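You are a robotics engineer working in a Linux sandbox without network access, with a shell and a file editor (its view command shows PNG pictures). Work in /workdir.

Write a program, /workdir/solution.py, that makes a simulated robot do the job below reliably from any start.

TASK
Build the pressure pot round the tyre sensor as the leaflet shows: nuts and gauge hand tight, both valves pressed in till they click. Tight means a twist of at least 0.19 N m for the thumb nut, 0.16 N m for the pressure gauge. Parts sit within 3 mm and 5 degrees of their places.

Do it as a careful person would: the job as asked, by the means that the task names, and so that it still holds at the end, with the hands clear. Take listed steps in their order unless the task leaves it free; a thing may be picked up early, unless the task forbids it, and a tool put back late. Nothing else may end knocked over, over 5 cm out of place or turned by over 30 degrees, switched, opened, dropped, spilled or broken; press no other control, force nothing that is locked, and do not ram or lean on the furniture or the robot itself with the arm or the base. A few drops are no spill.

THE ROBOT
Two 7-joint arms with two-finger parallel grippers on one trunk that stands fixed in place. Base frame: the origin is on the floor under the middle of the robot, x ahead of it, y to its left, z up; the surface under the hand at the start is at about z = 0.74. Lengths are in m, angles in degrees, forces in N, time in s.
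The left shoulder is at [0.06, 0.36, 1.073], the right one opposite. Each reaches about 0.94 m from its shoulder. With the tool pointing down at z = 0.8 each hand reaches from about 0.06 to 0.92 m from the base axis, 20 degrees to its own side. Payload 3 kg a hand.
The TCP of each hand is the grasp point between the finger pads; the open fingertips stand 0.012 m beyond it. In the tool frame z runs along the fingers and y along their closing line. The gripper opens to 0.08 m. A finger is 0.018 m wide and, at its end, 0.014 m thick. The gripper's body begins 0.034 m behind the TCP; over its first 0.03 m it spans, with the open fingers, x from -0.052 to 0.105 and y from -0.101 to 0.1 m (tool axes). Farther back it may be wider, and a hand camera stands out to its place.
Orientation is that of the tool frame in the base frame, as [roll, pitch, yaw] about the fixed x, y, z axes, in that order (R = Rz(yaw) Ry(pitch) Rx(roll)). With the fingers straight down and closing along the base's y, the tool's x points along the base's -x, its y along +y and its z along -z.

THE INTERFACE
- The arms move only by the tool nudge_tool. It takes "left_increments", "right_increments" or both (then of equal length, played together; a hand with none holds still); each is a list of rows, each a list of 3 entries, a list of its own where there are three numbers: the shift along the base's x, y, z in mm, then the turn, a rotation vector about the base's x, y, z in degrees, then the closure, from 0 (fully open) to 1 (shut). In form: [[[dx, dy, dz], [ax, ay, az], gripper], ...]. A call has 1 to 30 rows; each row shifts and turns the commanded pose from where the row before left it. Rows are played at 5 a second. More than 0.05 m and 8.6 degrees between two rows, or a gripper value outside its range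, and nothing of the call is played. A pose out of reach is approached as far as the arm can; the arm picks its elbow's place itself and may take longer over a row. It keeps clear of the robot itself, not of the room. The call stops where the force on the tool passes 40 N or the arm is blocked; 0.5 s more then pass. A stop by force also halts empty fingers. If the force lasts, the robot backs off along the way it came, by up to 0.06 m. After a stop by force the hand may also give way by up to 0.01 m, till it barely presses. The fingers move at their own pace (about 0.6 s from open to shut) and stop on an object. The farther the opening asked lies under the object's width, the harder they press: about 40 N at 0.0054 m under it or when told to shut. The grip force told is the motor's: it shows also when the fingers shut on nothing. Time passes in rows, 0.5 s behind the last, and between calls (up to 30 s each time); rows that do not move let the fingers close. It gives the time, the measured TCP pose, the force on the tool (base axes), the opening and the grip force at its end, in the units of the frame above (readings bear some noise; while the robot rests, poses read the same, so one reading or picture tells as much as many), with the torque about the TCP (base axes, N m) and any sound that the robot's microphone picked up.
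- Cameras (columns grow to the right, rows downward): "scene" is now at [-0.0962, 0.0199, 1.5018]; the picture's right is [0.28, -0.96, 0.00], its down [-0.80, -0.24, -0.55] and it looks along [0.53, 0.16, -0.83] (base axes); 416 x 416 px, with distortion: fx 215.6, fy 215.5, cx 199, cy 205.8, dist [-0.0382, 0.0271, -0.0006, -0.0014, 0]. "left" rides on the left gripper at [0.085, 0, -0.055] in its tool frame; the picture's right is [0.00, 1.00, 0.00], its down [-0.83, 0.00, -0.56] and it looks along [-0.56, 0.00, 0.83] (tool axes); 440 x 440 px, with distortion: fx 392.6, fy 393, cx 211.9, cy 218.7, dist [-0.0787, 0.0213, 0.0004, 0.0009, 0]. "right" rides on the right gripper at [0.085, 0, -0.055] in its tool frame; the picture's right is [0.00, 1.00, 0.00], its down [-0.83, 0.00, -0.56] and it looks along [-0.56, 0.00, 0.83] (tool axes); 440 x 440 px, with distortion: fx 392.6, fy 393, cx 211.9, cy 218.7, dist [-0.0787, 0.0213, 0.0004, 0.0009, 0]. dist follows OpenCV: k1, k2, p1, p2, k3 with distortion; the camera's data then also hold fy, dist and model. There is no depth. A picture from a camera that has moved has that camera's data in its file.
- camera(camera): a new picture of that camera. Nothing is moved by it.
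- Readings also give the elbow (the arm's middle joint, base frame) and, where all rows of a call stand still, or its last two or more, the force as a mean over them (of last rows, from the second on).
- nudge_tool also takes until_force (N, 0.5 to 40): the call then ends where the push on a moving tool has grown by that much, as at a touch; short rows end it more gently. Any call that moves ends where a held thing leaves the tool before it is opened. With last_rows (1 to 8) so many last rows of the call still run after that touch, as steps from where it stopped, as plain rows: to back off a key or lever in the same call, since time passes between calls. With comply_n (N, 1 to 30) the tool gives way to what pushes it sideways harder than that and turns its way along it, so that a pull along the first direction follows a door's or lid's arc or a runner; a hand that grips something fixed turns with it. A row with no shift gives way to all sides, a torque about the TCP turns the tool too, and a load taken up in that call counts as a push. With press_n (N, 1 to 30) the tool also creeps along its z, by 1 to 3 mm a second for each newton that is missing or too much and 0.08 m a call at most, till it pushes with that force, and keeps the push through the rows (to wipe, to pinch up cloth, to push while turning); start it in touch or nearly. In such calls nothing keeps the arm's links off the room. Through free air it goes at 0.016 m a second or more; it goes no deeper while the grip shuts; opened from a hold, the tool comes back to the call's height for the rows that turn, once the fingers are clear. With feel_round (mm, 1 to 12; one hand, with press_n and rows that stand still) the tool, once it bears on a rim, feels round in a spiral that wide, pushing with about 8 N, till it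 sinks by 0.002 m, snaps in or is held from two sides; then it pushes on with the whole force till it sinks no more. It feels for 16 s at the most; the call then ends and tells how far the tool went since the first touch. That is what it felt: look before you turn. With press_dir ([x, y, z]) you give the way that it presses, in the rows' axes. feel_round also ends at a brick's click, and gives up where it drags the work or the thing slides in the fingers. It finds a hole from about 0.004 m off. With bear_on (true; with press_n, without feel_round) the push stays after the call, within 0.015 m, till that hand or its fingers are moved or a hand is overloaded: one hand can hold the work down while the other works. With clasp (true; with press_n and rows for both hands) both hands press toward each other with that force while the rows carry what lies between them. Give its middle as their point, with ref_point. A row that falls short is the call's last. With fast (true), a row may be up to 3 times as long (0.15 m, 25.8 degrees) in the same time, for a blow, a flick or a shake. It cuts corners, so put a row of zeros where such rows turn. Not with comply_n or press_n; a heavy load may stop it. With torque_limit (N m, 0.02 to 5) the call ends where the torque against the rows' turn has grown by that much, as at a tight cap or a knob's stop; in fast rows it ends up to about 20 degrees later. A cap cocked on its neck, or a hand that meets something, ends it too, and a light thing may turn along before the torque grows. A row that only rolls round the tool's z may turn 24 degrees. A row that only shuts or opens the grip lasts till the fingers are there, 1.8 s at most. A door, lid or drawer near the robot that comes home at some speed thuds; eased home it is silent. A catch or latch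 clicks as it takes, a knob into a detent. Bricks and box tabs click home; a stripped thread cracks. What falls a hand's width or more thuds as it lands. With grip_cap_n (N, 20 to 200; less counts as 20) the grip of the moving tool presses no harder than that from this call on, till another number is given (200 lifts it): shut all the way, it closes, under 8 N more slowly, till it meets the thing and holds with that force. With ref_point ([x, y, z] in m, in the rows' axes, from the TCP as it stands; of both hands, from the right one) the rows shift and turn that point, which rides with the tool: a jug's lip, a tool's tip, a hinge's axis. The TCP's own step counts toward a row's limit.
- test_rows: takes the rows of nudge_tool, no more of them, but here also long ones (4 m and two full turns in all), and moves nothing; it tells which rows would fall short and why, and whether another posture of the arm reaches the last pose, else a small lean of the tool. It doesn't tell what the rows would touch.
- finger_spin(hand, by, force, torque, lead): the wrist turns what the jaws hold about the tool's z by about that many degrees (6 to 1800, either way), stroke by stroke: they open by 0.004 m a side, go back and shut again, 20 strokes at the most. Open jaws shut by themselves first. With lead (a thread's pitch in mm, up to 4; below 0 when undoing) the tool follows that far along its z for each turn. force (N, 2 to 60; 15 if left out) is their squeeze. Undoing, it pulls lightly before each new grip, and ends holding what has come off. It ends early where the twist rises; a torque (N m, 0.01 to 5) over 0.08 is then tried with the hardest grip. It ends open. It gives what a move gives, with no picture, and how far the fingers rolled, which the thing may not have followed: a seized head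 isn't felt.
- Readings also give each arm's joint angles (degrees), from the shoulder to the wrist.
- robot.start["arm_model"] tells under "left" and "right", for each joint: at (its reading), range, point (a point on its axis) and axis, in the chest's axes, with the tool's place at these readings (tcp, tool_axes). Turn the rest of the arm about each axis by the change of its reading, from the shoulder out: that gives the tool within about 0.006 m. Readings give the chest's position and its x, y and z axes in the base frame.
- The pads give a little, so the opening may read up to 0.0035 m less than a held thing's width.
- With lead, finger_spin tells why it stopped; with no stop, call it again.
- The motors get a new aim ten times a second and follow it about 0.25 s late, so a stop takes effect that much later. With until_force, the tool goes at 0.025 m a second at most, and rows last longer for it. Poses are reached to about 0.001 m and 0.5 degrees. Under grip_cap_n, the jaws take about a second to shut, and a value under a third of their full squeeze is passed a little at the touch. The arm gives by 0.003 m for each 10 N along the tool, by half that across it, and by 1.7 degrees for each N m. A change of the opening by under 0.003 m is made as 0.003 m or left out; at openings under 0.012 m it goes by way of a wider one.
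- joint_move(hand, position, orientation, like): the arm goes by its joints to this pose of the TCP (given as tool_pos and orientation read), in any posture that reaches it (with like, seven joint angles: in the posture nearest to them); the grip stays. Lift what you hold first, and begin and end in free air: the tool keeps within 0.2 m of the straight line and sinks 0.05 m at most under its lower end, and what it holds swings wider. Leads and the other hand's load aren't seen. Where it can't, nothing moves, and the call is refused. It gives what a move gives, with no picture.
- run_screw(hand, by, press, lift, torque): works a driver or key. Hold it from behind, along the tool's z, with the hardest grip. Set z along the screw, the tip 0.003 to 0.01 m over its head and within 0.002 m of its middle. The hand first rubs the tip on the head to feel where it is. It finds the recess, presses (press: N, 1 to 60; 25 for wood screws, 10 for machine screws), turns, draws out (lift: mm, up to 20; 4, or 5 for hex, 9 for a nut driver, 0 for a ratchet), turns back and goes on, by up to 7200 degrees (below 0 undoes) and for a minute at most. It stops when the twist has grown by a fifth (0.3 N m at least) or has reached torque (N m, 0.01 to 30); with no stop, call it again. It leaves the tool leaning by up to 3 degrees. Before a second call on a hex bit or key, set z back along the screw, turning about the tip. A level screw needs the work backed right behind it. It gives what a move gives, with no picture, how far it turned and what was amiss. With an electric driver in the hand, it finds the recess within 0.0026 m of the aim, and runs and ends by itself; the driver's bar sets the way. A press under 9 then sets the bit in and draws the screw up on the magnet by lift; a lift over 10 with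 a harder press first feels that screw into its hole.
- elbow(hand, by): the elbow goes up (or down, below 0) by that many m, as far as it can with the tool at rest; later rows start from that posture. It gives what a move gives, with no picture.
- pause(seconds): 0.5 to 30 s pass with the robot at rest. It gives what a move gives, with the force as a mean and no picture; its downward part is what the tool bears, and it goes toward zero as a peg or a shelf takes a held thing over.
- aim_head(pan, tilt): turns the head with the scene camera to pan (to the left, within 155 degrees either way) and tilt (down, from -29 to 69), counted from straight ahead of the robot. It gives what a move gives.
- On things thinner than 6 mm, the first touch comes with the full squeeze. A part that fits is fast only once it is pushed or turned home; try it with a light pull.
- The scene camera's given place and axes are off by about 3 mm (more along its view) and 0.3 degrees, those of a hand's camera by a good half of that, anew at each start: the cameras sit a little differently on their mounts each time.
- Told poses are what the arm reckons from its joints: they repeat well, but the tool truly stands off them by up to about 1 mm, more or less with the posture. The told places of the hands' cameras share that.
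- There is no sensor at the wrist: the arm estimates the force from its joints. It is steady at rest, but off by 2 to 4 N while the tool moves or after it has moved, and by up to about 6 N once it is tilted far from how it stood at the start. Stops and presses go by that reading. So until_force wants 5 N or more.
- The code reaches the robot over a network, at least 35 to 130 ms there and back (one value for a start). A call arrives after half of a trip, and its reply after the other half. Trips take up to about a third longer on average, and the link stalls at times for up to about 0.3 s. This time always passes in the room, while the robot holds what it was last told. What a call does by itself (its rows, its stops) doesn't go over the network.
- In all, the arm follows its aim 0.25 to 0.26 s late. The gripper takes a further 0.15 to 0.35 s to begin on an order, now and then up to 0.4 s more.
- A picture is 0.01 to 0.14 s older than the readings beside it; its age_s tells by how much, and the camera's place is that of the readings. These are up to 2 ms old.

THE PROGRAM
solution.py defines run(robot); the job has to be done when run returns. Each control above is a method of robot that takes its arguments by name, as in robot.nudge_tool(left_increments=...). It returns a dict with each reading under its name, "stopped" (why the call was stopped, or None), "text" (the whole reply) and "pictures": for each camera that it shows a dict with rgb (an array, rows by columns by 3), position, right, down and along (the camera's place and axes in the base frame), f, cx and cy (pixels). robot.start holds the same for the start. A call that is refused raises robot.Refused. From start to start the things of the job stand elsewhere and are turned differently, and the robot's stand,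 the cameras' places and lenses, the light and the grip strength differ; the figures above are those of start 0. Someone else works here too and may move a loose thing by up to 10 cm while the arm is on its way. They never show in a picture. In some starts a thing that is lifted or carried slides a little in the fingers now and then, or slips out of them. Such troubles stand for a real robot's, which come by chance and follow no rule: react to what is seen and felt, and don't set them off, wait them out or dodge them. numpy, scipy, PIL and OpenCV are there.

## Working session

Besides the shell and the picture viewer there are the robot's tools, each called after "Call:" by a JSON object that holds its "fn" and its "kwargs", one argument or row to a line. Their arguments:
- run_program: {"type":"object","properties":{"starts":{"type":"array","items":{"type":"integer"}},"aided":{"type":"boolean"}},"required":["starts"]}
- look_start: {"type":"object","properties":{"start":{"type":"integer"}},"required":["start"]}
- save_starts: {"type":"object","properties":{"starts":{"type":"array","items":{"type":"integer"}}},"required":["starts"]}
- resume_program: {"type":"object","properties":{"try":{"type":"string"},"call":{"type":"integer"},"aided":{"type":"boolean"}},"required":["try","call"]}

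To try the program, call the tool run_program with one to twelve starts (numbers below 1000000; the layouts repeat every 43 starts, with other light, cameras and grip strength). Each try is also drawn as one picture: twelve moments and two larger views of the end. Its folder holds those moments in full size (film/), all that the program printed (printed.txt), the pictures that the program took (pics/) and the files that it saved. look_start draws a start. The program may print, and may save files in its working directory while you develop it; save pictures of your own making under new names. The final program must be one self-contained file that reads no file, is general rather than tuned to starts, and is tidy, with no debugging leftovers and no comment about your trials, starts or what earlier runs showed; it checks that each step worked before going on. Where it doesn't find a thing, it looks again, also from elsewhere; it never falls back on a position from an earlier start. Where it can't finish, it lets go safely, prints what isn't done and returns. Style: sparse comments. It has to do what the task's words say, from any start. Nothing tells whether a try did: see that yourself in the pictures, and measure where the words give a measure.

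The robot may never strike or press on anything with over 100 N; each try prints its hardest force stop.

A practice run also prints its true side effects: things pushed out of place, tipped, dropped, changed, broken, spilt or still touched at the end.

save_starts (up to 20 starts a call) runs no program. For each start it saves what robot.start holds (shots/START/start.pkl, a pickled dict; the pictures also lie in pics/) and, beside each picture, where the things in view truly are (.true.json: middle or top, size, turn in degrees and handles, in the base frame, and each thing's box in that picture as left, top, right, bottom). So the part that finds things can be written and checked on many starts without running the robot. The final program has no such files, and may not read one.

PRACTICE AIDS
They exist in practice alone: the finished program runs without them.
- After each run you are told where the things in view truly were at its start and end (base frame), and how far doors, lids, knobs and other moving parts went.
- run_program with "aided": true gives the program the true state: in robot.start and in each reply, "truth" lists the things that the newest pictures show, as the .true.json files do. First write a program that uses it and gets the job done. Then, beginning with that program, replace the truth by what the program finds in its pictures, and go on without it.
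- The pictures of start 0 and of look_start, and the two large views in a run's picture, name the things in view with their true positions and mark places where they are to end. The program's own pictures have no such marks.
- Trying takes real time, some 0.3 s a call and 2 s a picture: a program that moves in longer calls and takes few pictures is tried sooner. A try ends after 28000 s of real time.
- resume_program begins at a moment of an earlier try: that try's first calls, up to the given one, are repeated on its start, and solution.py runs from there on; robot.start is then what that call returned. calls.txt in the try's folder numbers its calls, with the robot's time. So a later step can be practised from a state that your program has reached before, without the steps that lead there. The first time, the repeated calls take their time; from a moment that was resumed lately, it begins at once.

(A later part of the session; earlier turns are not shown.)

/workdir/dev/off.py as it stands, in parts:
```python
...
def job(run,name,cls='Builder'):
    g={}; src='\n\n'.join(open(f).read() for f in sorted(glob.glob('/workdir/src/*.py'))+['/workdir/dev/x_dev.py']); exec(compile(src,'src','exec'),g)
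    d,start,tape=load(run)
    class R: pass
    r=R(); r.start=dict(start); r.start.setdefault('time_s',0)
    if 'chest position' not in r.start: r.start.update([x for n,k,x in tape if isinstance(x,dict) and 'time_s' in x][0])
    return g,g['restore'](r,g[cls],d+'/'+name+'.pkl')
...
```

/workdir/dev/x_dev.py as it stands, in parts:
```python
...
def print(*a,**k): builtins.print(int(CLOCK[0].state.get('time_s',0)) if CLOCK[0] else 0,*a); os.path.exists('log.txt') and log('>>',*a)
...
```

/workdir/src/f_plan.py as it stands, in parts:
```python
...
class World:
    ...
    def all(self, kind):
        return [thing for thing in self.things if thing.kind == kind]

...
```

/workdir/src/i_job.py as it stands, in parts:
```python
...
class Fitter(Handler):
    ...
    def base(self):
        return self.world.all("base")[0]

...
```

```bash
cd /workdir; cat src/d_detect.py; cat dev/off.py dev/sub.py
```

```text
COLOURS = ("grey", "red", "brass", "blue", "teal", "black", "dark")


def ramp(x, low, high):
    return np.clip((x - low) / (high - low), 0, 1)


def tints(view):
    """Red and blue against green at each pixel; shadows hardly change them."""
    logs = np.log(cv2.GaussianBlur(view.rgb, (0, 0), 0.9) + 2)
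    return logs[..., [0, 2]] - logs[..., 1:2]


def board_tint(view, board):
    uv = np.mgrid[4:view.size[0]:6, 4:view.size[1]:6].reshape(2, -1).T
    uv = uv[(abs(apply(inv(board), view.on_level(uv, BOARD_Z))[:, :2]) < [150, 385]).all(1)]
    seen = tints(view)[uv[:, 1], uv[:, 0]]
    tint = np.median(seen[seen[:, 1] <= np.median(seen[:, 1])], 0)
    for _ in range(4):
        tint = np.median(seen[np.linalg.norm(seen - tint, axis=1) < 0.06], 0)
    return tint


def colours(view):
    """How far each pixel has each of the parts' colours."""
    if view.shades is None:
        r, b = np.moveaxis(tints(view) - view.arm.tint, -1, 0)
        red, blue = ramp(r + 0.3 * np.minimum(b, 0), 0.25, 0.5), ramp(b - r, 0.4, 0.5)
        teal = ramp(-r - 0.37 * b, 0.03, 0.07) * ramp(b, -0.1, -0.03) * (1 - ramp(b, 0.16, 0.24))
        brass = ramp(-b - 1.5 * np.maximum(r, 0) - 4 / (view.light + 1), 0.02, 0.17)
        grey = ramp(b, 0.03, 0.13) * (1 - red) * (1 - blue) * (1 - teal)
        light = cv2.GaussianBlur(view.rgb.mean(-1), (0, 0), 0.9) + 2
        dark = ramp(np.log(cv2.morphologyEx(light, cv2.MORPH_CLOSE, np.ones((91, 91), np.uint8)) / light), 0.45, 0.9)
        dark *= (1 - red) * (1 - brass) * (1 - blue) * ramp(b - r, -0.45, -0.15)
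        view.shades = np.stack([grey, red, brass, blue, teal, np.maximum(grey, dark), dark], -1).astype(np.float32)
    return view.shades


def paint(view, bodies, size, origin=0.0, scale=1.0):
    """An image of the bodies that holds the number of each one's colour, counted from one."""
    image = np.zeros(size[::-1], np.uint8)

    def fill(canvas, P, value):
        hull = cv2.convexHull(((view.project(P) - origin) * scale * 16).clip(-1e6, 1e6).astype(np.int32))
        return cv2.fillConvexPoly(canvas, hull, value, cv2.LINE_8, 4)

    pieces = [(piece, T @ piece.at) for shape, T in bodies for piece in shape if piece.colour]
    for piece, at in sorted(pieces, key=lambda item: apply(item[1], item[0].corners)[:, 2].mean()):
        corners = apply(at, piece.corners)
        corners = corners[(corners - view.eye) @ view.camera[:3, 2] > 5]
        if len(corners) < 3:
            continue
        solid = fill(np.zeros_like(image), corners, 1)
        if piece.mouths:
            near, far = (fill(np.zeros_like(image), apply(at, mouth), 1) for mouth in piece.mouths)
            solid &= ~(near & far)
        image[solid > 0] = COLOURS.index(piece.colour) + 1
    return image


def unexplained(view, bodies):
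    """The pixels that neither the fingers nor these bodies take up."""
    taken = paint(view, [*view.covers, *bodies], tuple(view.size))
    return (cv2.dilate(taken, np.ones((5, 5), np.uint8)) == 0).astype(np.float32)


def vacant(view, kind, world, skip):
    """The pixels where a thing may show: clear of all others, or standing out from the pot by its colour."""
    free, colour = unexplained(view, world.showing(skip)), SIGNS[kind][0]
    pot = [thing for thing in world.things if thing not in skip and (thing.kind == "base" or thing.seat is not None)]
    if colour == "grey" or not pot:
        return free
    alike = [([piece for piece in thing.shape if piece.colour == colour], thing.T) for thing in pot]
    own = colours(view)[..., COLOURS.index("dark" if colour == "black" else colour)] > 0.5
    return np.maximum(free, own * unexplained(view, world.showing([*skip, *pot]) + alike))


class Window:
    """The colours round a place in one view, for laying a shape's silhouette over them."""

    def __init__(self, view, kind, centre, free, slack=0.0):
        self.view, self.kind = view, kind
        density = view.focal[0] / np.linalg.norm(centre - view.eye)
        radius = 1.2 * RADII[kind] + 9
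        self.scale = min(2.0, 50 / (radius * density))
        self.half, self.slack = int(radius * density * self.scale), int(slack * density * self.scale)
        self.rim = cv2.getStructuringElement(cv2.MORPH_ELLIPSE, (2 * int(6 * density * self.scale) + 1,) * 2)
        self.middle = view.project(centre)
        reach = self.half + self.slack
        grid = (self.middle + np.moveaxis(np.mgrid[-reach:reach + 1, -reach:reach + 1][::-1], 0, -1) / self.scale).astype(np.float32)
        self.free = cv2.remap(free, grid, None, cv2.INTER_LINEAR)
        own = sorted({COLOURS.index(piece.colour) for piece in SHAPES[kind] if piece.colour})
        self.shades = {k + 1: cv2.remap(colours(view)[..., k], grid, None, cv2.INTER_LINEAR) * self.free for k in own}
        self.stray = np.max(list(self.shades.values()), 0)

    def scores(self, T):
        """The overlap of silhouette and colours for each shift within the slack."""
        image = paint(self.view, [(SHAPES[self.kind], T)], (2 * self.half + 1,) * 2, self.middle - self.half / self.scale, self.scale)
        body = (image > 0).astype(np.float32)

        def total(picture, mask):
            return cv2.matchTemplate(picture, mask.astype(np.float32), cv2.TM_CCORR)

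        right = sum(total(shade, image == k) for k, shade in self.shades.items())
        return right / (0.4 * total(self.free, body) + 0.6 * body.sum() + total(self.stray, cv2.dilate(body, self.rim) - body) + 1)

    def best(self, T):
        scores = self.scores(T)
        row, column = np.unravel_index(scores.argmax(), scores.shape)
        centre = apply(T, MIDDLES[self.kind])
        there = self.view.on_level(self.view.project(centre) + (np.array([column, row]) - self.slack) / self.scale, centre[2])[0]
        return float(scores.max()), shifted(T, there - centre)


def directions(n):
    k = np.arange(n) + 0.5
    z = 1 - 2 * k / n
    return [np.sqrt(1 - h * h) * heading(137.508 * a) + h * Z for a, h in zip(k, z)]


MIDDLES = {kind: Z * (shell(shape, 5)[:, 2].max() / 2 if kind != "base" else DISC_TOP) for kind, shape in SHAPES.items()}
RADII = {kind: np.linalg.norm(shell(shape, 5) - MIDDLES[kind], axis=1).max() for kind, shape in SHAPES.items()}
TUMBLES = [np.eye(3), turn(X, 180)] + [swing(Z, d) for d in directions(170)]
ATTITUDES = {kind: [np.eye(3)] for kind in SHAPES} | {kind: TUMBLES for kind in ("safety valve", "filler valve", "nut")} | {
    kind: [turn(Z, a) for a in range(0, period, 6)] for kind, period in (("base", 360), ("sensor", 360), ("lid", 120))}
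# The attitudes in which a thing may be found after a fall.
UPSETS = ATTITUDES | {"gauge": TUMBLES} | {
    kind: [R for R in TUMBLES if R[2, 2] > -0.05] for kind in ("tube", "seal", "washer")} | {
    kind: ATTITUDES[kind] + [R @ turn(Z, a) for R in TUMBLES for a in spins] for kind, spins in (("lid", (0, 40, 80)), ("sensor", range(0, 360, 30)))}
# How each kind shows from above: its main colour in a ring of these radii, this high over the board.
SIGNS = {"base": ("blue", 55, 78, 16), "seal": ("red", 48, 57, 10), "tube": ("teal", 48, 55, 54), "lid": ("grey", 0, 57, 14),
         "gauge": ("black", 0, 25, 36), "sensor": ("black", 0, 22, 10), "safety valve": ("red", 0, 11, 8),
         "filler valve": ("brass", 0, 11, 8), "nut": ("black", 0, 12, 8), "washer": ("grey", 3, 9, 10)}
TILTS = {"safety valve": 12, "filler valve": 12, "nut": 12, "sensor": 10, "gauge": 2, "seal": 0.6, "washer": 1, "lid": 1}
LIFTS = {"seal": 8, "lid": 8, "washer": 8, "gauge": 3}
SHINY = ("lid", "washer", "gauge")


def resting(kind, R, place, world):
    """The pose of a thing that lies at this place in this attitude."""
    corners = (np.vstack([apply(piece.at, piece.corners) for piece in SHAPES[kind]]) - MIDDLES[kind]) @ R.T + [*place[:2], 0]
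    ground = BOARD_Z if kind == "base" else world.ground(corners)
    height = (ground - corners[:, 2]).max()
    height = max(height, BOARD_Z - corners[:, 2].min() + LIFTS[kind]) if kind in LIFTS else height
    return pose(np.array([*place[:2], height]) - R @ MIDDLES[kind], R)


def spots(kind, views, frees, world, count):
    """The likeliest places for a kind of thing on and round the board."""
    colour, inner, outer, level = SIGNS[kind]
    grid = apply(world.board, np.moveaxis(np.mgrid[-280:320:2.0, -600:600:2.0, level:level + 1], 0, -1)[:, :, 0])
    if kind != "base":
        grid[..., 2] += world.ground(grid) - BOARD_Z
    total, weight = np.zeros((2, *grid.shape[:2]), np.float32)
    for view, free in zip(views, frees):
        uv = view.project(grid).astype(np.float32)
        central = np.exp(-np.square((uv - view.centre) / view.focal).sum(-1) * 12)
        total += cv2.remap(colours(view)[..., COLOURS.index(colour)] * free, uv, None, cv2.INTER_LINEAR) * central
        weight += cv2.remap(np.ones_like(free), uv, None, cv2.INTER_LINEAR) * central
    reach = int(0.65 * outer + 3)
    r = 2 * np.hypot(*np.mgrid[-reach:reach + 1, -reach:reach + 1])
    ring, beyond = (r >= inner) & (r <= outer), (r > 1.1 * outer + 2) & (r <= 2 * reach)
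    vote = cv2.filter2D(total / (weight + 1e-4), -1, ring / ring.sum() - 0.7 * beyond / beyond.sum())
    peaks = np.argwhere((vote == ndimage.maximum_filter(vote, int(outer) + 3)) & (vote > 0.12))
    return [grid[i, j] for i, j in sorted(peaks, key=lambda peak: -vote[tuple(peak)])[:count]]


def guess(kind, view, free, place, world, slack, attitudes):
    """The pose near this place whose silhouette suits the colours best, and its overlap."""
    window = Window(view, kind, apply(resting(kind, np.eye(3), place, world), MIDDLES[kind]), free, slack)
    return max((window.best(resting(kind, R, place, world)) for R in attitudes), key=lambda found: found[0])


def overlaps(kind, T, views, frees):
    return [float(Window(v, kind, apply(T, MIDDLES[kind]), free).scores(T).max()) for v, free in zip(views, frees)]


def centred(T, windows):
    """The pose shifted so that the silhouette lies on its colours in every window, and the mean overlap."""
    middle = MIDDLES[windows[0].kind]
    centre = apply(T, middle)
    H, g, scores = 0.02 * np.eye(3), 0.02 * centre, []
    for window in windows:
        score, there = window.best(T)
        ray = unit(apply(there, middle) - window.view.eye)
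        across = (np.eye(3) - np.outer(ray, ray)) * score ** 2
        H, g = H + across, g + across @ window.view.eye
        scores.append(score)
    return shifted(T, np.linalg.solve(H, g) - centre), np.mean(scores)


def refit(kind, T, views, spread, covers=(), widths=(3.0, 1.5, 0.8)):
    """Fit a kind of thing to the edges, turning it about its middle."""
    middle = pose(MIDDLES[kind])
    found, share = fit(views, placed(SHAPES[kind], inv(middle)), T @ middle, spread, widths, covers, 2.0)
    return found @ inv(middle), share


def tumbled(kind, views, frees, centre):
    """The likeliest poses of a thing that may lie any way up round this point."""
    middle, windows = MIDDLES[kind], [Window(view, kind, centre, free, 5 + 0.1 * RADII[kind]) for view, free in zip(views, frees)]
    tries = sorted((centred(pose(centre - R @ middle, R), windows) for R in UPSETS[kind]), key=lambda t: -t[1])[:60]
    if RADII[kind] > 30:
        tries = tries[:12]
        for step in (10, 10, 5, 2.5):
            nods = [pose(middle, turn(axis, step)) @ pose(-middle) for axis in (0 * X, X, -X, Y, -Y, Z, -Z)]
            tries = [max((centred(T @ nod, windows) for nod in nods), key=lambda t: t[1]) for T, _ in tries]
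    tries.sort(key=lambda t: -t[1] - 2 * support(views, SHAPES[kind], t[0], width=2.0))
    return [T for T, _ in tries[:6]]


def locate(thing, views, world, skip):
    """The pose of a thing near its last one, with how well its colours and its edges bear it out."""
    kind, frees = thing.kind, [vacant(view, thing.kind, world, skip) for view in views]
    first = guess(kind, views[0], frees[0], thing.centre, world, 25, ATTITUDES[kind])[1]
    T = centred(first, [Window(view, kind, apply(first, MIDDLES[kind]), free, 12) for view, free in zip(views, frees)])[0]
    centre, tilt = apply(T, MIDDLES[kind]), TILTS.get(kind, 0.3)
    starts = [resting(kind, np.eye(3), centre, world) if ATTITUDES[kind] is TUMBLES else T, thing.T]
    if kind in LIFTS:
        ray = first[:3, 3] - views[0].eye
        starts += [first, shifted(first, ray * (world.ground(first[:3, 3]) - first[2, 3]) / ray[2])]
    starts = [(T, tilt) for T in starts]
    if thing.upset and kind != "base" or ATTITUDES[kind] is TUMBLES:
        starts += [(T, 12) for T in tumbled(kind, views, frees, centre)]
    found = []
    for T, play in starts:
        T, share = refit(kind, T, views, [2, 2, 2, play, play, max(play, 4)], world.bodies(skip), (4, 3, 2, 1.2, 0.8))
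        colour = overlaps(kind, T, views, frees)
        found.append((np.mean(colour) + 2 * share - 0.12 * (play > tilt), T, max(colour) if kind in SHINY else np.mean(colour), share))
    return max(found, key=lambda fitted: fitted[0])[1:]


def search(kind, views, world, skip=(), count=1, attitudes=ATTITUDES):
    """Poses of things of a kind that the views show and that are not accounted for yet."""
    frees = [vacant(view, kind, world, skip) for view in views]
    found = []
    for place in spots(kind, views, frees, world, 2 * count + 3):
        k = min(range(len(views)), key=lambda k: np.linalg.norm(views[k].project(place) - views[k].size * [0.5, 0.42]))
        found.append(guess(kind, views[k], frees[k], place, world, 8 + 0.3 * RADII[kind], attitudes[kind]))
    chosen = []
    for score, T in sorted(found, key=lambda item: -item[0]):
        if len(chosen) < count and all(gap(T[:3, 3], U[:3, 3]) > RADII[kind] for _, U in chosen):
            chosen.append((score, T))
    return chosen


def scour(washer, views, place, world):
    """Seek a washer round a place by its edges alone, since it does not stand out from the lid; gives their share and its pose."""
    grid = np.moveaxis(np.mgrid[-130:130:1.25, -130:130:1.25, :1], 0, -1)[:, :, 0] + place
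    grid[..., 2] = world.ground(grid) + WASHER_HEIGHT
    rim, vote = washer.shape[0], 0
    for view, radius, spoke in itertools.product(views, (rim.r, rim.bore), map(heading, range(0, 360, 24))):
        uv = view.project(grid + radius * spoke)
        strength = view.edge_strength(uv, unit(view.project(grid + (radius + 0.3) * spoke) - uv))
        vote = vote + np.tanh(strength / (4 * view.grain + 2))
    vote *= distance(grid - Z, world.bodies([washer])) > 1.2
    peaks = sorted(np.argwhere(vote == ndimage.maximum_filter(vote, 7)), key=lambda peak: -vote[tuple(peak)])[:12]
    fits = [refit("washer", pose(grid[i, j] - WASHER_HEIGHT * Z), views, [1, 1, 1, 1, 1, 1], world.bodies([washer])) for i, j in peaks]
    return max(((share, T) for T, share in fits), key=lambda found: found[0])


def paleness(view):
    """High for the board and the paper, low for wood."""
    return tints(view) @ np.float32([-1, 1])


def rectangle(depth, width):
    return Block((-depth / 2, depth / 2), (-width / 2, width / 2), (0, 0)).outline(25)


def find_sheet(views, contrasts, outline, frame, ranges, steps):
    """The place and yaw at which an outline stands out best from its surroundings."""
    edge, along = outline
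    for step in steps:
        pitches = (step, step, step / 5)
        places = np.stack(np.meshgrid(*[np.arange(a, b + 0.01, d) for (a, b), d in zip(ranges, pitches)]), -1).reshape(-1, 3)
        turns = turn(np.outer(places[:, 2], Z)).transpose(0, 2, 1)
        bands = [apply(frame, edge + inset * np.cross(Z, along)) @ turns + places[:, None] * [1, 1, 0] for inset in (step + 2, -step - 2)]
        total, count = 0, 0
        for view, contrast in zip(views, contrasts):
            inner, outer = (ndimage.map_coordinates(contrast, np.moveaxis(view.project(band), -1, 0)[::-1], order=1, cval=np.nan)
                            for band in bands)
            total += np.nansum(np.tanh((inner - outer) / 0.1), 1)
            count += np.isfinite(inner - outer).sum(1)
        scores = total / np.maximum(count, len(edge) / 2)
        best = places[scores.argmax()]
        ranges = [(c - 1.5 * d, c + 1.5 * d) for c, d in zip(best, pitches)]
    return flat(best[0], best[1], 0, best[2]), float(scores.max())


def find_furniture(view):
    """The board and the leaflet in the head's picture, and how well the worse of them shows."""
    pale = paleness(view)
    board, board_score = find_sheet([view], [pale], rectangle(330, 800), pose(BOARD_Z * Z),
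                                    [(350, 850), (-250, 400), (-14, 14)], (14, 5, 2))
    x, y, _ = board[:3, 3]
    face = pose(TABLE_Z * Z, turn(Y, -70)) @ pose((141, 0, 0))
    leaflet, leaflet_score = find_sheet([view], [pale + 0.3 * np.log(view.light + 2)], rectangle(282, 420), face,
                                        [(x + 150, x + 380), (y - 200, y + 200), (-17, 17)], (14, 5, 2))
    return shifted(board, BOARD_Z * Z), shifted(leaflet, TABLE_Z * Z), min(board_score, leaflet_score)


def refine_board(views, board):
    ranges = [(c - d, c + d) for c, d in zip((*board[:2, 3], yaw_of(board[:3, 0])), (24, 24, 3))]
    contrasts = [np.where(unexplained(view, []) > 0, paleness(view), np.nan) for view in views]
    rough, _ = find_sheet(views, contrasts, rectangle(330, 800), pose(BOARD_Z * Z), ranges, (6, 2))
    return fit(views, BOARD, shifted(rough, BOARD_Z * Z), [3, 3, 0, 0, 0, 0.5], (3, 1.5), spacing=5)[0]


def find_brink(views, board):
    """The table's front edge, with the dark floor beyond it."""
    x, y, _ = apply(board, [-165, 0, 0])
    line = Wire([[0, 450, 0], [0, -450, 0]]).lines(None, 20)
    contrasts = [np.where(unexplained(view, []) > 0, 0.15 * np.log(view.light + 2), np.nan) for view in views]
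    brink, score = find_sheet(views, contrasts, line, pose(TABLE_Z * Z), [(x - 150, x - 20), (y, y), (-10, 10)], (6, 2))
    return shifted(brink, TABLE_Z * Z) if score > 0.25 else flat(x - 130, y, TABLE_Z)


def refine_leaflet(views, leaflet):
    """The leaflet's pose from its foot, where the hands' pictures show that."""
    x, y, _ = leaflet[:3, 3]
    yaw = yaw_of(leaflet[:3, 0])
    contrasts = [np.where(unexplained(view, []) > 0, paleness(view) + 0.3 * np.log(view.light + 2), np.nan) for view in views]
    foot, score = find_sheet(views, contrasts, Wire([[0, 200, 0], [0, -200, 0]]).lines(None, 10), pose(TABLE_Z * Z),
                             [(x - 30, x + 30), (y, y), (yaw - 5, yaw + 5)], (4, 2, 1))
    log("leaflet", r1(score, 2), six(leaflet), six(foot))  #D
    return shifted(foot, TABLE_Z * Z) if score > 0.5 else shifted(leaflet, -8 * X)
"offline job from a kept state, with the current sources"
from replay import *
import glob
def job(run,name,cls='Builder'):
    g={}; src='\n\n'.join(open(f).read() for f in sorted(glob.glob('/workdir/src/*.py'))+['/workdir/dev/x_dev.py']); exec(compile(src,'src','exec'),g)
    d,start,tape=load(run)
    class R: pass
    r=R(); r.start=dict(start); r.start.setdefault('time_s',0)
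    if 'chest position' not in r.start: r.start.update([x for n,k,x in tape if isinstance(x,dict) and 'time_s' in x][0])
    return g,g['restore'](r,g[cls],d+'/'+name+'.pkl')
def views(g,j,run,*ts):
    "the hand views of a run nearest to these times"
    d,start,tape=load(run); st=start; out=[]
    for n,a,r in tape:
        if isinstance(r,str): continue
        if 'time_s' in r: st=r
        if n=='camera' and a['camera']!='scene': out.append((st,a['camera'],r['pictures'][a['camera']]))
    if not ts: return [o[0]['time_s'] for o in out]
    V=[]
    for t in ts:
        st,h,p=min(out,key=lambda o:abs(o[0]['time_s']-t)); j.link.state=st; V.append(g['View'](p,j.arms[h=='left']))
    return V
def sub(p,a,b):
    p='/workdir/src/'+p if '/' not in p else p
    s=open(p).read(); assert s.count(a)==1,(p,s.count(a),a); open(p,'w').write(s.replace(a,b))
def meth(p,name,new,indent='    '):
    "replace a def (up to the next def/class of the same or lower indent) by new text"
    import re
    p='/workdir/src/'+p; L=open(p).read().split('\n')
    i=[k for k,l in enumerate(L) if l.startswith(indent+'def '+name+'(')]; assert len(i)==1,(name,i); i=i[0]; k=i+1
    while k<len(L) and (not L[k].strip() or L[k].startswith(indent+' ')): k+=1
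    while not L[k-1].strip(): k-=1
    L[i:k]=new.strip('\n').split('\n') if new.strip() else []
    open(p,'w').write('\n'.join(L))
```

```bash
cd /workdir; ls runs/041_start*/*.pkl | tr '\n' ' '; cat dev/x_dev.py; cat dev/x_drop.py; cat dev/x_fast.py dev/x_end.py
```

```text
runs/041_start14/k00_step.pkl runs/041_start14/k01_step.pkl runs/041_start14/k02_step.pkl runs/041_start14/k03_step.pkl runs/041_start14/k04_step.pkl runs/041_start14/k05_step.pkl runs/041_start14/k06_step.pkl runs/041_start14/k07_step.pkl runs/041_start14/k08_step.pkl runs/041_start14/k09_step.pkl runs/041_start14/k10_step.pkl runs/041_start14/k11_step.pkl runs/041_start14/k12_gaveup.pkl runs/041_start14/k12_step.pkl runs/041_start14/k13_gaveup.pkl runs/041_start14/k13_step.pkl runs/041_start14/tape.pkl runs/041_start14/tape1.pkl runs/041_start14/tape2.pkl runs/041_start26/k00_step.pkl runs/041_start26/k01_step.pkl runs/041_start26/k02_step.pkl runs/041_start26/k03_step.pkl runs/041_start26/k04_step.pkl runs/041_start26/k05_step.pkl runs/041_start26/k06_step.pkl runs/041_start26/k07_gaveup.pkl runs/041_start26/k07_step.pkl runs/041_start26/k08_gaveup.pkl runs/041_start26/k08_step.pkl runs/041_start26/k09_gaveup.pkl runs/041_start26/k09_step.pkl runs/041_start26/k10_step.pkl runs/041_start26/k11_step.pkl runs/041_start26/k12_step.pkl runs/041_start26/k13_step.pkl runs/041_start26/tape.pkl runs/041_start26/tape1.pkl runs/041_start26/tape2.pkl runs/041_start27/k00_step.pkl runs/041_start27/k01_step.pkl runs/041_start27/k02_step.pkl runs/041_start27/k03_step.pkl runs/041_start27/k04_step.pkl runs/041_start27/k05_step.pkl runs/041_start27/k06_gaveup.pkl runs/041_start27/k06_step.pkl runs/041_start27/k13_gaveup.pkl runs/041_start27/k13_step.pkl runs/041_start27/tape.pkl runs/041_start27/tape1.pkl runs/041_start27/tape2.pkl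 runs/041_start7/k00_step.pkl runs/041_start7/k01_step.pkl runs/041_start7/k02_gaveup.pkl runs/041_start7/k02_step.pkl runs/041_start7/k03_step.pkl runs/041_start7/k04_gaveup.pkl runs/041_start7/k04_step.pkl runs/041_start7/k13_gaveup.pkl runs/041_start7/k13_step.pkl runs/041_start7/tape.pkl runs/041_start7/tape1.pkl import pickle,time,os,json
TRUTH=[None]; CLOCK=[None]; CAP=[2200,4200]
import builtins
def log(*a):
    if os.environ.get('OFFLINE') or not os.path.exists('solution.py') or os.getcwd()=='/workdir': return builtins.print(*a)
    with open('log.txt','a') as f: builtins.print('%4d'%(CLOCK[0].state.get('time_s',0) if CLOCK[0] else 0),*a,file=f)
def print(*a,**k): builtins.print(int(CLOCK[0].state.get('time_s',0)) if CLOCK[0] else 0,*a); os.path.exists('log.txt') and log('>>',*a)
KNOWN=('time_s','left_','right_','left j','right j','chest','head pan')
def news(r): return ' | '.join(l for l in r['text'].split('\n') if not l.startswith(KNOWN))
def keep(job,name):
    name='k%02d_%s'%(getattr(job,'step',0),name)
    while os.path.exists(name+'.pkl'): name+='+'
    w=job.world; out={'arm_model':job.model,'world':(w.board,w.leaflet,w.brink),'things':[{k:v for k,v in vars(t).items() if k not in('shape','views')} for t in w.things],
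      'step':getattr(job,'step',0),'time':job.link.state['time_s'],'calls':job.link.robot.n,
      'arms':[(a.mount,a.tint,a.aim,a.closure,a.held and a.held.kind,a.hold,a.grasp and vars(a.grasp)) for a in job.arms]}
    pickle.dump(out,open(name+'.pkl','wb'))
def restore(robot,cls,f):
    d=pickle.load(open(f,'rb')); robot.start.setdefault('arm_model',d['arm_model']); robot.n=d.get('calls',0)
    if 'time_s' not in robot.start: robot.start=dict(robot.pause(seconds=.5),arm_model=d['arm_model'])
    job=cls(robot); job.model=d['arm_model']; w=job.world; w.board,w.leaflet,w.brink=d['world']; job.step=d.get('step',0); CLOCK[0]=job.link
    for v in d['things']: t=Thing(v['kind'],v['T']); v.pop('shape',0); vars(t).update(v); w.things.append(t)
    for a,(m,tint,aim,c,held,hold,g) in zip(job.arms,d['arms']):
        a.mount,a.tint,a.aim,a.closure,a.hold=m,tint,aim,c,hold; a.aim=aim if np.linalg.norm(aim[:3,3]-a.tool[:3,3])<2 else (print('REPLAY OFF',a.name,six(inv(aim)@a.tool)),a.tool)[1]; a.held=held and Thing(held,np.eye(4))
        if g: a.grasp=Hold(None,0,0); vars(a.grasp).update(g)
    return job
def fresh(robot,cls):
    j=cls(robot); j.model=robot.start['arm_model']; CLOCK[0]=j.link; return j
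r1=lambda x,n=1:np.round(x,n).tolist()
def six(T): return r1(np.r_[T[:3,3],rotvec(T[:3,:3])])
def snap(name,view,bodies,half=None):
    im=cv2.resize(np.clip(view.rgb[...,::-1]*120/np.median(view.rgb),0,255).astype(np.uint8),None,fx=2,fy=2,interpolation=cv2.INTER_CUBIC)
    view=copy.copy(view); view.covers=view.covers[:1]
    for k,(shape,T) in enumerate(bodies):
        for u in Trace(view,shape,T,3,[b for j,b in enumerate(bodies) if j!=k],4).uv: cv2.circle(im,tuple(np.round((u*2+.5)*8).astype(int)),6,(0,255,0),-1,cv2.LINE_AA,3)
    cv2.imwrite(name+'.jpg',im,[cv2.IMWRITE_JPEG_QUALITY,88])
class Tape:
    def __init__(s,robot): s.r=robot; s.start=robot.start; s.Refused=robot.Refused; s.tape=[]; s.n=0
    def __getattr__(s,name):
        def f(**k):
            s.n+=1
            if s.n>CAP[0] or CLOCK[0] and CLOCK[0].state.get('time_s',0)>CAP[1]: raise SystemError('CAP')
            try: r=getattr(s.r,name)(**k)
            except s.Refused as e: s.tape.append((name,k,str(e))); raise
            s.tape.append((name,k,r)); TRUTH[0]=r.get('truth') or TRUTH[0]; return r
        return f
def taped(fn):
    def run(robot):
        t=Tape(robot)
        if getattr(robot,'offline',0)==1: return fn(t)
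        try: fn(t)
        except Exception as e:
            import traceback; print('CRASH',repr(e),' < '.join('%s:%d'%(f.name,f.lineno) for f in traceback.extract_tb(e.__traceback__)[::-1][:6]))
        finally:
            pickle.dump((t.start,t.tape[:400]),open('tape.pkl','wb'))
            for k in range(400,len(t.tape),400): pickle.dump(t.tape[k:k+400],open('tape%d.pkl'%(k//400),'wb'))
    return run
def where(e):
    import traceback; return ' < '.join(f.name for f in traceback.extract_tb(e.__traceback__)[::-1][:5])
def begin(j): j.model=j.link.state['arm_model']; CLOCK[0]=j.link
def epilogue(j): pass

NAMES={'base':'pot base','seal':'rubber seal','tube':'pot tube','lid':'pot lid','gauge':'pressure gauge','sensor':'sealed tyre sensor','safety valve':'safety valve','filler valve':'filler valve','washer':'thick washer','nut':'thumb nut'}
def true_of(thing):
    T=TRUTH[0]; T=T.get('things',T) if isinstance(T,dict) else T
    return min((t for t in T or [] if t['name']==NAMES[thing.kind]),key=lambda t:np.linalg.norm(np.array(t['centre'])*1e3-thing.centre),default=None)
def versus(thing):
    try:
        t=true_of(thing)
        return '' if not t else 'TRUE d=%s tilt %s/%d yaw %s z %s'%(r1(thing.centre-1e3*np.array(t['centre'])),t['tilt'],angle(thing.T[:3,2],Z),t['yaw'],t['centre'][2])
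    except Exception as e: return repr(e)
DROP={'rows':None,'left':{},'rng':None}
TIMES={'sensor':2,'seal':1,'tube':2,'lid':2,'washer':1,'nut':0.4,'gauge':3,'safety valve':0,'filler valve':0}
_play=Arm.play
def _dplay(self,poses,**o):
    k=DROP['rows']
    if k is not None and self.held:
        if o: k=0; poses=[self.aim]
        if len(poses)>k:
            DROP['rows']=None; chunk=poses[:min(k+3,30)]; rows=self.rows(chunk); wide=float(np.clip(1-(self.opening+16)/80,0,1))
            for r in rows[min(k,len(rows)-1):]: r[2]=wide
            self.link.call('nudge_tool',**{self.name+'_increments':rows}); self.closure=wide; self.aim=self.tool
            self.link.call('pause',seconds=.5)
            log('DROPPED',self.held.kind,six(self.tool@self.hold)); raise Slipped('dropped '+self.held.kind)
        DROP['rows']=k-len(poses)
    return _play(self,poses,**o)
Arm.play=_dplay
_fetch=Handler.fetch
def _dfetch(self,thing,goal):
    arm=_fetch(self,thing,goal); rng=DROP['rng']=DROP['rng'] or np.random.default_rng(int(abs(self.world.board[0,3])*1000))
    n=DROP['left'].setdefault(id(thing),int(TIMES[thing.kind]+rng.random()))
    if n: DROP['left'][id(thing)]=n-1; DROP['rows']=int(rng.integers(1,13))
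    return arm
Handler.fetch=_dfetch
_again=Finder.find_again
def _dagain(self,thing,effort=0):
    try: _again(self,thing,effort)
    finally: log('AGAIN',thing.kind,six(thing.T),versus(thing))
Finder.find_again=_dagain
_rec=Builder.recover
def _drec(self,thing,seat):
    DROP['rows']=None; t0=DROP.setdefault(('t',self.step),self.link.state['time_s'])
    if self.link.state['time_s']-t0>(330 if thing.kind=='gauge' else 260): raise KeyError
    _rec(self,thing,seat)
Builder.recover=_drec
_see=Builder.see_through
def _dsee(self,thing,seat,put,finish):
    try: _see(self,thing,seat,put,finish)
    except (KeyError,Trouble):
        print('GAVE UP',thing.kind,versus(thing)); keep(self,'gaveup')
        for arm in self.arms:
            if arm.held: self.withdraw()
        t=true_of(thing)
        if t and thing.seat is None:
            thing.T=shifted(thing.T,np.array(t['centre'])*1e3-thing.centre)
            with contextlib.suppress(Trouble): self.two_views(thing)
        if thing.kind in('tube','lid','seal'): self.step=12
        if thing.kind in('washer','nut') and thing.seat is None: thing.kind+=''; thing.seat=inv(self.base.T)@thing.T
Builder.see_through=_dsee
def _dbuild(self):
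    S=self.steps()
    while self.step<len(S):
        kind,place,put,finish=S[self.step]; log("STEP",self.step,kind); keep(self,'step')
        self.see_through(self.loose(kind),pose(place),put,finish); self.step+=1
Builder.build=_dbuild
CAP[:]=[2000,2500]
def _run_down(self, arm, thing):
    arm.grip(HOLDS[thing.kind][0].width + 8); self.release(arm, HOLDS[thing.kind][0].width + 8)
def _check(self, thing, seat):
    thing.seat = shifted(thing.seat, 3 * Z); off = self.inspect(thing)
    if np.linalg.norm(off[:2, 3]) > 3 or angle(off[:3, 2], Z) > 8:
        thing.seat = None
        raise Trouble(f"the {thing.kind} is not on its thread")
    thing.seat = shifted(thing.seat, off[2, 3] * Z); thing.T = self.base.T @ thing.seat
Builder.run_down=_run_down; Builder.check_thread=_check
_steps=Builder.steps
Builder.steps=lambda j:[s for s in _steps(j) if s[3]!=j.tighten]
CAP[:]=[1500,2200]
run=taped(run)
```

```bash
cd /workdir/dev; cat > /tmp/g1.py <<'E'
from off import *
import time
CASES=[('041_start26','k07_gaveup','washer'),('041_start26','k08_gaveup','washer'),('041_start26','k09_gaveup','washer'),('041_start14','k12_gaveup','nut'),('041_start14','k13_gaveup','gauge'),('041_start27','k13_gaveup','gauge'),('041_start27','k06_gaveup','lid'),('041_start7','k02_gaveup','sensor'),('041_start7','k04_gaveup','tube'),('041_start7','k13_gaveup','gauge')]
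for R,k,kind in CASES:
    g,j=job(R,k)
    t=[t for t in j.world.all(kind) if t.seat is None]
    print(R,k,[ (g['six'](g['inv'](j.base.T)@x.T), round(g['angle'](x.T[:3,2],g['Z']))) for x in t])
E
OFFLINE=1 PYTHONPATH=.:$PYTHONPATH python3 /tmp/g1.py; grep -n "GAVE\|>>" ../runs/041_start7/log.txt | head -60
```

```text
0 REPLAY OFF right [-241.4, 240.2, -18.3, -0.1, -0.3, 0.1]
0 REPLAY OFF left [-211.7, 300.5, -195.6, 1.3, 4.9, 30.0]
041_start26 k07_gaveup [([-34.7, -259.9, 7.4, 0.3, -0.3, 0.1], 0), ([-35.3, -149.4, 7.9, 0.3, -0.3, 0.1], 0), ([9.0, -106.9, 0.4, 0.3, -0.4, 0.1], 0)]
0 REPLAY OFF right [-239.2, 241.5, -15.2, -0.2, 0.2, -0.4]
0 REPLAY OFF left [-83.6, 325.6, -206.8, -0.0, 5.0, -0.0]
041_start26 k08_gaveup [([-34.8, -149.0, 7.2, 0.3, -0.3, 0.1], 0), ([-32.4, -97.8, -0.6, -1.1, -1.2, -0.0], 2)]
0 REPLAY OFF right [-242.8, 239.7, -17.2, -0.1, -0.1, 0.1]
0 REPLAY OFF left [-77.3, 312.8, -201.3, -0.0, 5.0, -0.0]
041_start26 k09_gaveup [([-26.9, -86.8, 6.8, -49.0, 78.6, 49.7], 89)]
0 REPLAY OFF right [-125.5, 238.7, -8.2, -0.5, -0.0, -0.1]
0 REPLAY OFF left [106.5, -112.2, -188.2, -5.2, 3.0, -119.9]
041_start14 k12_gaveup [([34.9, 6.1, 100.8, -65.0, 72.0, 65.6], 90)]
0 REPLAY OFF right [-124.1, 241.6, -7.1, 0.1, -0.2, -0.3]
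0 REPLAY OFF left [207.4, -204.4, -262.0, -5.2, 3.0, -119.9]
041_start14 k13_gaveup [([54.3, -132.5, 41.8, 127.2, 118.5, -10.2], 171)]
0 REPLAY OFF right [91.3, 168.5, -242.9, 3.8, 4.0, 89.8]
0 REPLAY OFF left [-185.2, -231.0, -17.7, 0.1, 0.0, -0.1]
041_start27 k13_gaveup [([71.0, -172.2, 25.9, 24.7, 90.5, -23.2], 93)]
0 REPLAY OFF right [46.6, 254.8, -90.3, -17.8, -30.7, 58.0]
0 REPLAY OFF left [-184.7, -231.1, -16.8, 0.0, 0.0, -0.1]
041_start27 k06_gaveup [([-48.0, -38.2, 22.8, 0.2, 0.1, 1.1], 0)]
0 REPLAY OFF right [-115.8, 208.0, -17.9, -0.3, -0.0, -0.1]
0 REPLAY OFF left [-9.8, 187.0, -137.9, 2.6, 4.5, 59.9]
041_start7 k02_gaveup [([104.1, 61.1, 4.3, 16.9, -3.1, 157.5], 12)]
0 REPLAY OFF right [-214.6, 208.4, -275.0, -35.5, -20.6, 115.9]
0 REPLAY OFF left [-240.6, -250.9, 82.9, -0.0, -0.0, -0.1]
041_start7 k04_gaveup [([-0.4, 2.4, 19.2, -1.8, 1.6, -149.9], 2)]
0 REPLAY OFF right [-116.2, 208.2, -16.3, -0.1, -0.0, -0.0]
0 REPLAY OFF left [-127.7, -75.1, -136.9, -0.4, -0.7, 148.5]
041_start7 k13_gaveup []
27: 192 >> the fingers did not close on the filler valve
53: 314 >> sensor: dropped sensor
62: 332 >> sensor: there is no way to grip the sensor
68: 370 >> sensor: there is no way to grip the sensor
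74: 410 >> sensor: there is no way to grip the sensor
80: 447 >> sensor: there is no way to grip the sensor
86: 484 >> sensor: there is no way to grip the sensor
92: 520 >> sensor: there is no way to grip the sensor
98: 555 >> sensor: there is no way to grip the sensor
100: 555 >> GAVE UP sensor TRUE d=[17.2, -5.8, -4.0] tilt 12/12 yaw 69.0 z 0.77
108: 614 >> seal: dropped seal
138: 729 >> tube: dropped tube
149: 769 >> tube: dropped tube
178: 968 >> tube: the tube is nowhere to be seen
191:1100 >> tube: the tube is nowhere to be seen
193:1100 >> GAVE UP tube TRUE d=[-0.4, 1.7, -2.4] tilt 0/1 yaw 100.0 z 0.799
200:1135 >> gauge: dropped gauge
210:1180 >> gauge: dropped gauge
221:1223 >> gauge: dropped gauge
239:1286 >> gauge: the gauge does not take to its thread
251:1316 >> gauge: the gauge does not take to its thread
268:1381 >> gauge: the gauge does not take to its thread
280:1409 >> gauge: the gauge does not take to its thread
297:1480 >> gauge: the gauge does not take to its thread
299:1480 >> GAVE UP gauge TRUE d=[-85.1, 168.9, -74.8] tilt 1/0 yaw -92.0 z 0.846
302:1516 >> The pot is built.
```

```bash
cd /workdir/dev; sed -n 1,45p ../runs/041_start7/log.txt | cut -c1-210; echo ....; sed -n 1,60p ../runs/041_start27/log.txt | cut -c1-210
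```

```text
  30 leaflet 1.0 [934.5, 45.6, 740.0, -0.0, 0.0, 7.3] [926.5, 47.6, 0.0, 0.0, 0.0, 4.9]
  49 measure base 0.83 0.64 [670.3, 56.5, 750.4, -0.3, 0.1, 0.8]
  49 versus TRUE d=[9.4, -0.3, -27.6] tilt 0/0 yaw -89.0 z 0.804
  49 STEP 0 safety valve
  69 measure safety valve 0.89 0.62 [580.1, -291.5, 757.2, 57.7, -60.8, -6.6]
  69 versus TRUE d=[-1.2, -0.2, -0.8] tilt 84/83 yaw 40.0 z 0.76
  76 confirm 0.91 1.3 0.65
  87 fetched right 5.8 open 18.4 [7.3, 0.0, 36.8, -0.0, -104.0, -0.0]
  93 jump [17.0, 12.0, 2.0, 120.0, 81.0, 78.0, 49.0] [19.0, 12.0, -0.0, 120.0, 81.0, 78.0, 49.0] [-0.4, -0.0, 0.3, 0.2, 0.2, 0.1] 
  95 grip 0.7 [-1.9, 0.0, -0.3, 0.3, 0.7, 1.3] 18.4
  95 base 0.84 [-0.5, -0.7, 0.1, 0.1, 0.0, -0.1]
  96 grip 0.71 [-0.2, 0.0, 0.1, 0.1, 0.0, 0.4] 18.4
  96 base 0.84 [0.3, 0.4, 0.4, 0.1, 0.0, 0.0]
  99 lower True [-0.0, 0.0, 7.6] [1.4, -0.1, -0.4]
 116 feel the right tool went since the first touch: [-0.0003, 0.0005, -0.0038]
 116 depth 3.5
 132 short [-1.6, -1.4, 3.7, -0.7, -0.1, 0.4] None
 133 base 0.59 [-0.3, -0.3, -1.2, 0.0, -0.1, -0.1]
 133 lean 0.58 [0.2, 0.6, 0.0] [0.3, 0.0, 4.7, -0.5, -1.2, 0.0]
 141 touch [0.7, 1.5, 6.7] [0.4, 0.7, 1.2]
 147 heard snap
 147 push 3 17.5 6 [0.7, 0.6, 1.8] [0.3, 3.8, 15.3]
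 150 STEP 1 filler valve
 173 measure filler valve 0.88 0.56 [586.7, -145.6, 758.9, -86.2, -20.0, 5.7]
 173 versus TRUE d=[0.9, 0.0, -0.5] tilt 90/88 yaw -165.0 z 0.76
 178 confirm 0.88 1.2 0.66
 192 >> the fingers did not close on the filler valve
 195 search 0 [(0.8, [659.9, -174.8, 763.1, -13.5, -96.2, -0.0])]
 195 AGAIN filler valve [659.9, -174.8, 763.1, -13.5, -96.2, -0.0] TRUE d=[0.7, -0.6, 0.2] tilt 90/97 yaw 79.0 z 0.76
 200 measure filler valve 0.84 0.52 [659.8, -175.0, 759.9, -14.8, -89.4, -2.5]
 200 versus TRUE d=[0.5, 0.5, -0.3] tilt 90/90 yaw 79.0 z 0.76
 207 confirm 0.86 0.0 0.68
 218 fetched left 5.6 open 16.2 [7.9, 0.0, 30.0, -0.0, -111.0, -0.0]
 225 jump [23.0, -12.0, -2.0, 146.0, 113.0, 39.0, 45.0] [21.0, -12.0, -0.0, 146.0, 114.0, 39.0, 45.0] [-0.4, -0.1, 0.7, -0.2, -0.0, -0.1] 
 227 grip 0.52 [0.2, -0.0, 0.3, 0.1, -0.5, 0.2] 16.6
 227 base 0.71 [0.3, 1.0, -0.2, 0.1, 0.2, 0.1]
 228 grip 0.46 [0.2, 0.1, 0.3, 0.2, -1.5, 0.7] 16.6
 228 base 0.72 [-0.1, 0.1, 0.7, 0.0, 0.0, 0.0]
 234 lower True [0.0, -0.2, 10.5] [1.6, 1.7, -0.8]
 241 feel the left tool went since the first touch: [-0.0012, 0.0, -0.0039] | stopped in row 1 (left hand): it sank and bears again, or is held from two sides; the commanded pose is now the measured one
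 241 depth 4.7
 257 base 0.59 [0.6, 0.5, -0.4, 0.0, -0.1, 0.1]
 257 lean 0.61 [-0.5, 0.9, 0.0] [-0.1, -0.0, 5.5, -0.0, 1.4, -0.0]
 264 touch [0.1, 1.2, 6.5] [-1.0, -0.9, 0.9]
 270 heard snap
....
  26 leaflet 1.0 [762.2, -26.4, 740.0, -0.0, -0.0, -0.8] [758.2, -27.4, 0.0, 0.0, 0.0, -1.6]
  46 measure base 0.82 0.81 [567.9, 5.6, 750.2, -0.3, 0.1, -0.8]
  46 versus TRUE d=[10.9, -0.3, -27.8] tilt 0/0 yaw -91.0 z 0.804
  46 STEP 0 safety valve
  64 measure safety valve 0.82 0.72 [531.5, -389.7, 757.0, -53.2, 66.2, -0.5]
  64 versus TRUE d=[-1.0, -0.2, -1.4] tilt 84/84 yaw -86.0 z 0.76
  64 restage inf 9.0 [531.5, -389.7, 757.0, -28.4, 81.5, 31.0]
  96 confirm 0.82 0.0 0.5
 110 short [-1.0, -1.0, -3.6, 0.3, -0.4, 0.2] None
 111 grip 0.16 [0.1, 0.3, 0.1, -0.4, 1.0, 0.6] 17.3
 123 measure safety valve 0.81 0.65 [422.1, -180.6, 756.4, -45.4, 70.7, -2.9]
 123 versus TRUE d=[-0.0, -1.1, -1.6] tilt 84/83 yaw -82.0 z 0.76
 130 confirm 0.93 0.7 0.6
 140 fetched right 4.0 open 18.0 [7.3, 0.0, 36.8, -0.0, -104.0, -0.0]
 151 jump [30.0, -13.0, -8.0, 150.0, 95.0, 63.0, 44.0] [33.0, -14.0, -11.0, 151.0, 96.0, 62.0, 44.0] [-0.4, 0.8, 0.4, 0.3, -0.2, -0.2] 
 152 grip 0.72 [-0.4, 0.1, 0.9, 0.3, -2.6, 1.3] 18.0
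 152 base 0.83 [-1.8, -0.1, 0.1, 0.1, 0.1, 0.1]
 154 grip 0.77 [-0.2, 0.1, 0.2, 0.1, -0.3, 0.4] 18.0
 154 base 0.83 [0.0, 0.4, -0.2, 0.0, 0.0, 0.1]
 160 lower True [-0.1, -0.0, 8.7] [1.5, -0.7, 3.4]
 177 feel the right tool went since the first touch: [-0.0007, 0.0011, -0.0053]
 177 depth 3.1
 193 short [-1.6, -1.7, 2.8, 0.0, -0.5, 0.1] None
 194 base 0.61 [0.1, -0.6, -1.0, 0.0, -0.1, -0.3]
 194 lean 0.55 [-0.1, 0.8, 0.0] [0.2, 0.0, 4.6, 0.2, -1.4, -0.0]
 199 touch [0.3, 0.8, 7.0] [1.8, 0.2, -0.3]
 205 heard snap
 205 push 3 22.8 6 [0.3, 0.0, 2.0] [4.1, 2.7, 13.4]
 208 STEP 1 filler valve
 236 measure filler valve 0.87 0.66 [568.0, -261.4, 758.3, 72.7, 52.5, 3.0]
 236 versus TRUE d=[-0.6, -0.1, -1.6] tilt 90/89 yaw -141.0 z 0.76
 242 confirm 0.88 0.0 0.71
 253 fetched right 8.9 open 6.1 [7.3, 0.0, 42.3, -0.0, -104.0, -0.0]
 260 jump [-56.0, -41.0, 114.0, 108.0, -36.0, 79.0, -62.0] [-58.0, -39.0, 117.0, 108.0, -38.0, 81.0, -61.0] [-0.4, -0.4, 0.2, -0.0, -0.1, -0.1] 
 262 grip 0.69 [-2.2, 0.1, 1.0, -0.1, 25.5, -0.1] 6.1
 262 base 0.71 [0.7, -0.2, 1.8, 0.1, -0.1, 0.1]
 264 grip 0.69 [-0.1, 0.1, 0.3, -0.1, 0.9, -0.1] 6.1
 264 base 0.8 [-0.1, 0.3, -0.3, 0.0, -0.1, -0.0]
 270 lower False [-0.1, -0.2, 2.8] [-2.4, -2.8, -0.8]
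 275 feel the right tool went since the first touch: [-0.0029, 0.0, -0.0107] | stopped in row 1 (right hand): it sank and bears again, or is held from two sides; the commanded pose is now the measured one
 275 depth -18.3
 283 base 0.71 [-0.1, -0.1, -0.7, -0.0, -0.1, -0.1]
 283 lean 0.14 [-2.2, -0.0, 0.0] [-0.2, -0.1, 5.5, -2.0, 2.1, 0.0]
 283 >> filler valve: the filler valve does not stand in its socket
 283 TROUBLE press_home < see_through
 291 base 0.77 [0.8, 0.3, 0.2, -0.1, -0.1, 0.1]
 309 measure filler valve 0.61 0.22 [433.3, 92.3, 757.1, 7.8, 38.3, -0.8]
 315 search 0 [(0.84, [458.5, 85.7, 767.5, -36.9, -99.4, -0.0])]
 315 AGAIN filler valve [458.5, 85.7, 767.5, -36.9, -99.4, -0.0] TRUE d=[0.2, -0.4, 1.0] tilt 90/106 yaw 71.0 z 0.76
 322 measure filler valve 0.88 0.72 [460.3, 86.4, 759.2, -30.1, -84.8, 1.8]
 322 versus TRUE d=[0.9, -0.1, -0.8] tilt 90/89 yaw 71.0 z 0.76
 322 restage 11.9 8.0 [460.3, 86.4, 759.2, -117.4, 19.0, 117.4]
 357 jump [-4.0, -60.0, -12.0, 164.0, -11.0, 76.0, -7.0] [-4.0, -60.0, -13.0, 164.0, -11.0, 76.0, -7.0] [-0.4, -0.1, 0.0, 0.2, -0.2, -0.3] 
 359 elbow 87.7 [-164.0, 50.0, 153.0, 156.0, -22.0, 72.0, 5.0] [-7.0, -45.0, -7.0, 157.0, -6.0, 68.0, -10.0] [0.0, 0.5, 0.3, -0.2, -0.1, 0.1]
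 367 jump [11.0, 4.0, 44.0, 117.0, -3.0, 61.0, 74.0] [16.0, 3.0, 39.0, 117.0, -2.0, 60.0, 74.0] [-0.6, 0.8, 0.4, 0.2, -0.0, -0.1] 
 369 confirm 0.89 2.4 0.66
 387 grip 0.68 [1.3, 0.0, 0.6, -0.0, -7.7, -0.0] 16.7
 398 elbow 45.9 [27.0, 37.0, 27.0, 114.0, -40.0, 35.0, -97.0] [32.0, 35.0, 21.0, 114.0, -35.0, 32.0, -101.0] [-0.1, 0.4, 0.3, -0.3, -0.0, -0.0]
 408 measure filler valve 0.89 0.67 [421.0, 133.2, 759.9, -4.8, 91.0, -4.7]
 408 versus TRUE d=[0.6, 0.2, -0.6] tilt 90/91 yaw -90.0 z 0.76
```

```bash
cd /workdir/runs; grep -h -A9 "fetched .* open [3-7]\.[0-9] " 03[5-9]*/log.txt 04*/log.txt | grep -v "base\|trim" | cut -c1-170 | grep -B0 -A7 "fetched.*\[.*, 4[0-9]\.\|fetched.*\[.*, 3[0-9]\." | head -90
```

```text
 321 fetched left 8.6 open 5.9 [6.7, 0.0, 43.9, -0.0, -117.0, -0.0]
 330 jump [-1.0, -5.0, 9.0, 135.0, 54.0, 91.0, 43.0] [7.0, -5.0, 1.0, 135.0, 54.0, 90.0, 43.0] [-0.4, 0.3, -0.2, -0.1, 0.1, -0.0] 
 332 grip 0.79 [1.4, 0.1, -0.1, -0.1, -6.9, -0.2] 6.1
 333 grip 0.6 [-0.3, 0.0, 0.4, -0.1, 1.7, -0.2] 6.1
 338 lower True [1.4, 0.4, 12.3] [-0.7, 2.9, -0.6]
 348 feel the left tool went since the first touch: [-0.0001, 0.0023, -0.0049] | stopped in row 1 (left hand): it sank and bears again, or is held from two sides; the com
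 348 depth 6.2
--
--
 253 fetched right 8.9 open 6.1 [7.3, 0.0, 42.3, -0.0, -104.0, -0.0]
 260 jump [-56.0, -41.0, 114.0, 108.0, -36.0, 79.0, -62.0] [-58.0, -39.0, 117.0, 108.0, -38.0, 81.0, -61.0] [-0.4, -0.4, 0.2, -0.0, -0.1, -0.1] 
 262 grip 0.69 [-2.2, 0.1, 1.0, -0.1, 25.5, -0.1] 6.1
 264 grip 0.69 [-0.1, 0.1, 0.3, -0.1, 0.9, -0.1] 6.1
 270 lower False [-0.1, -0.2, 2.8] [-2.4, -2.8, -0.8]
 275 feel the right tool went since the first touch: [-0.0029, 0.0, -0.0107] | stopped in row 1 (right hand): it sank and bears again, or is held from two sides; the comm
 275 depth -18.3
--
```

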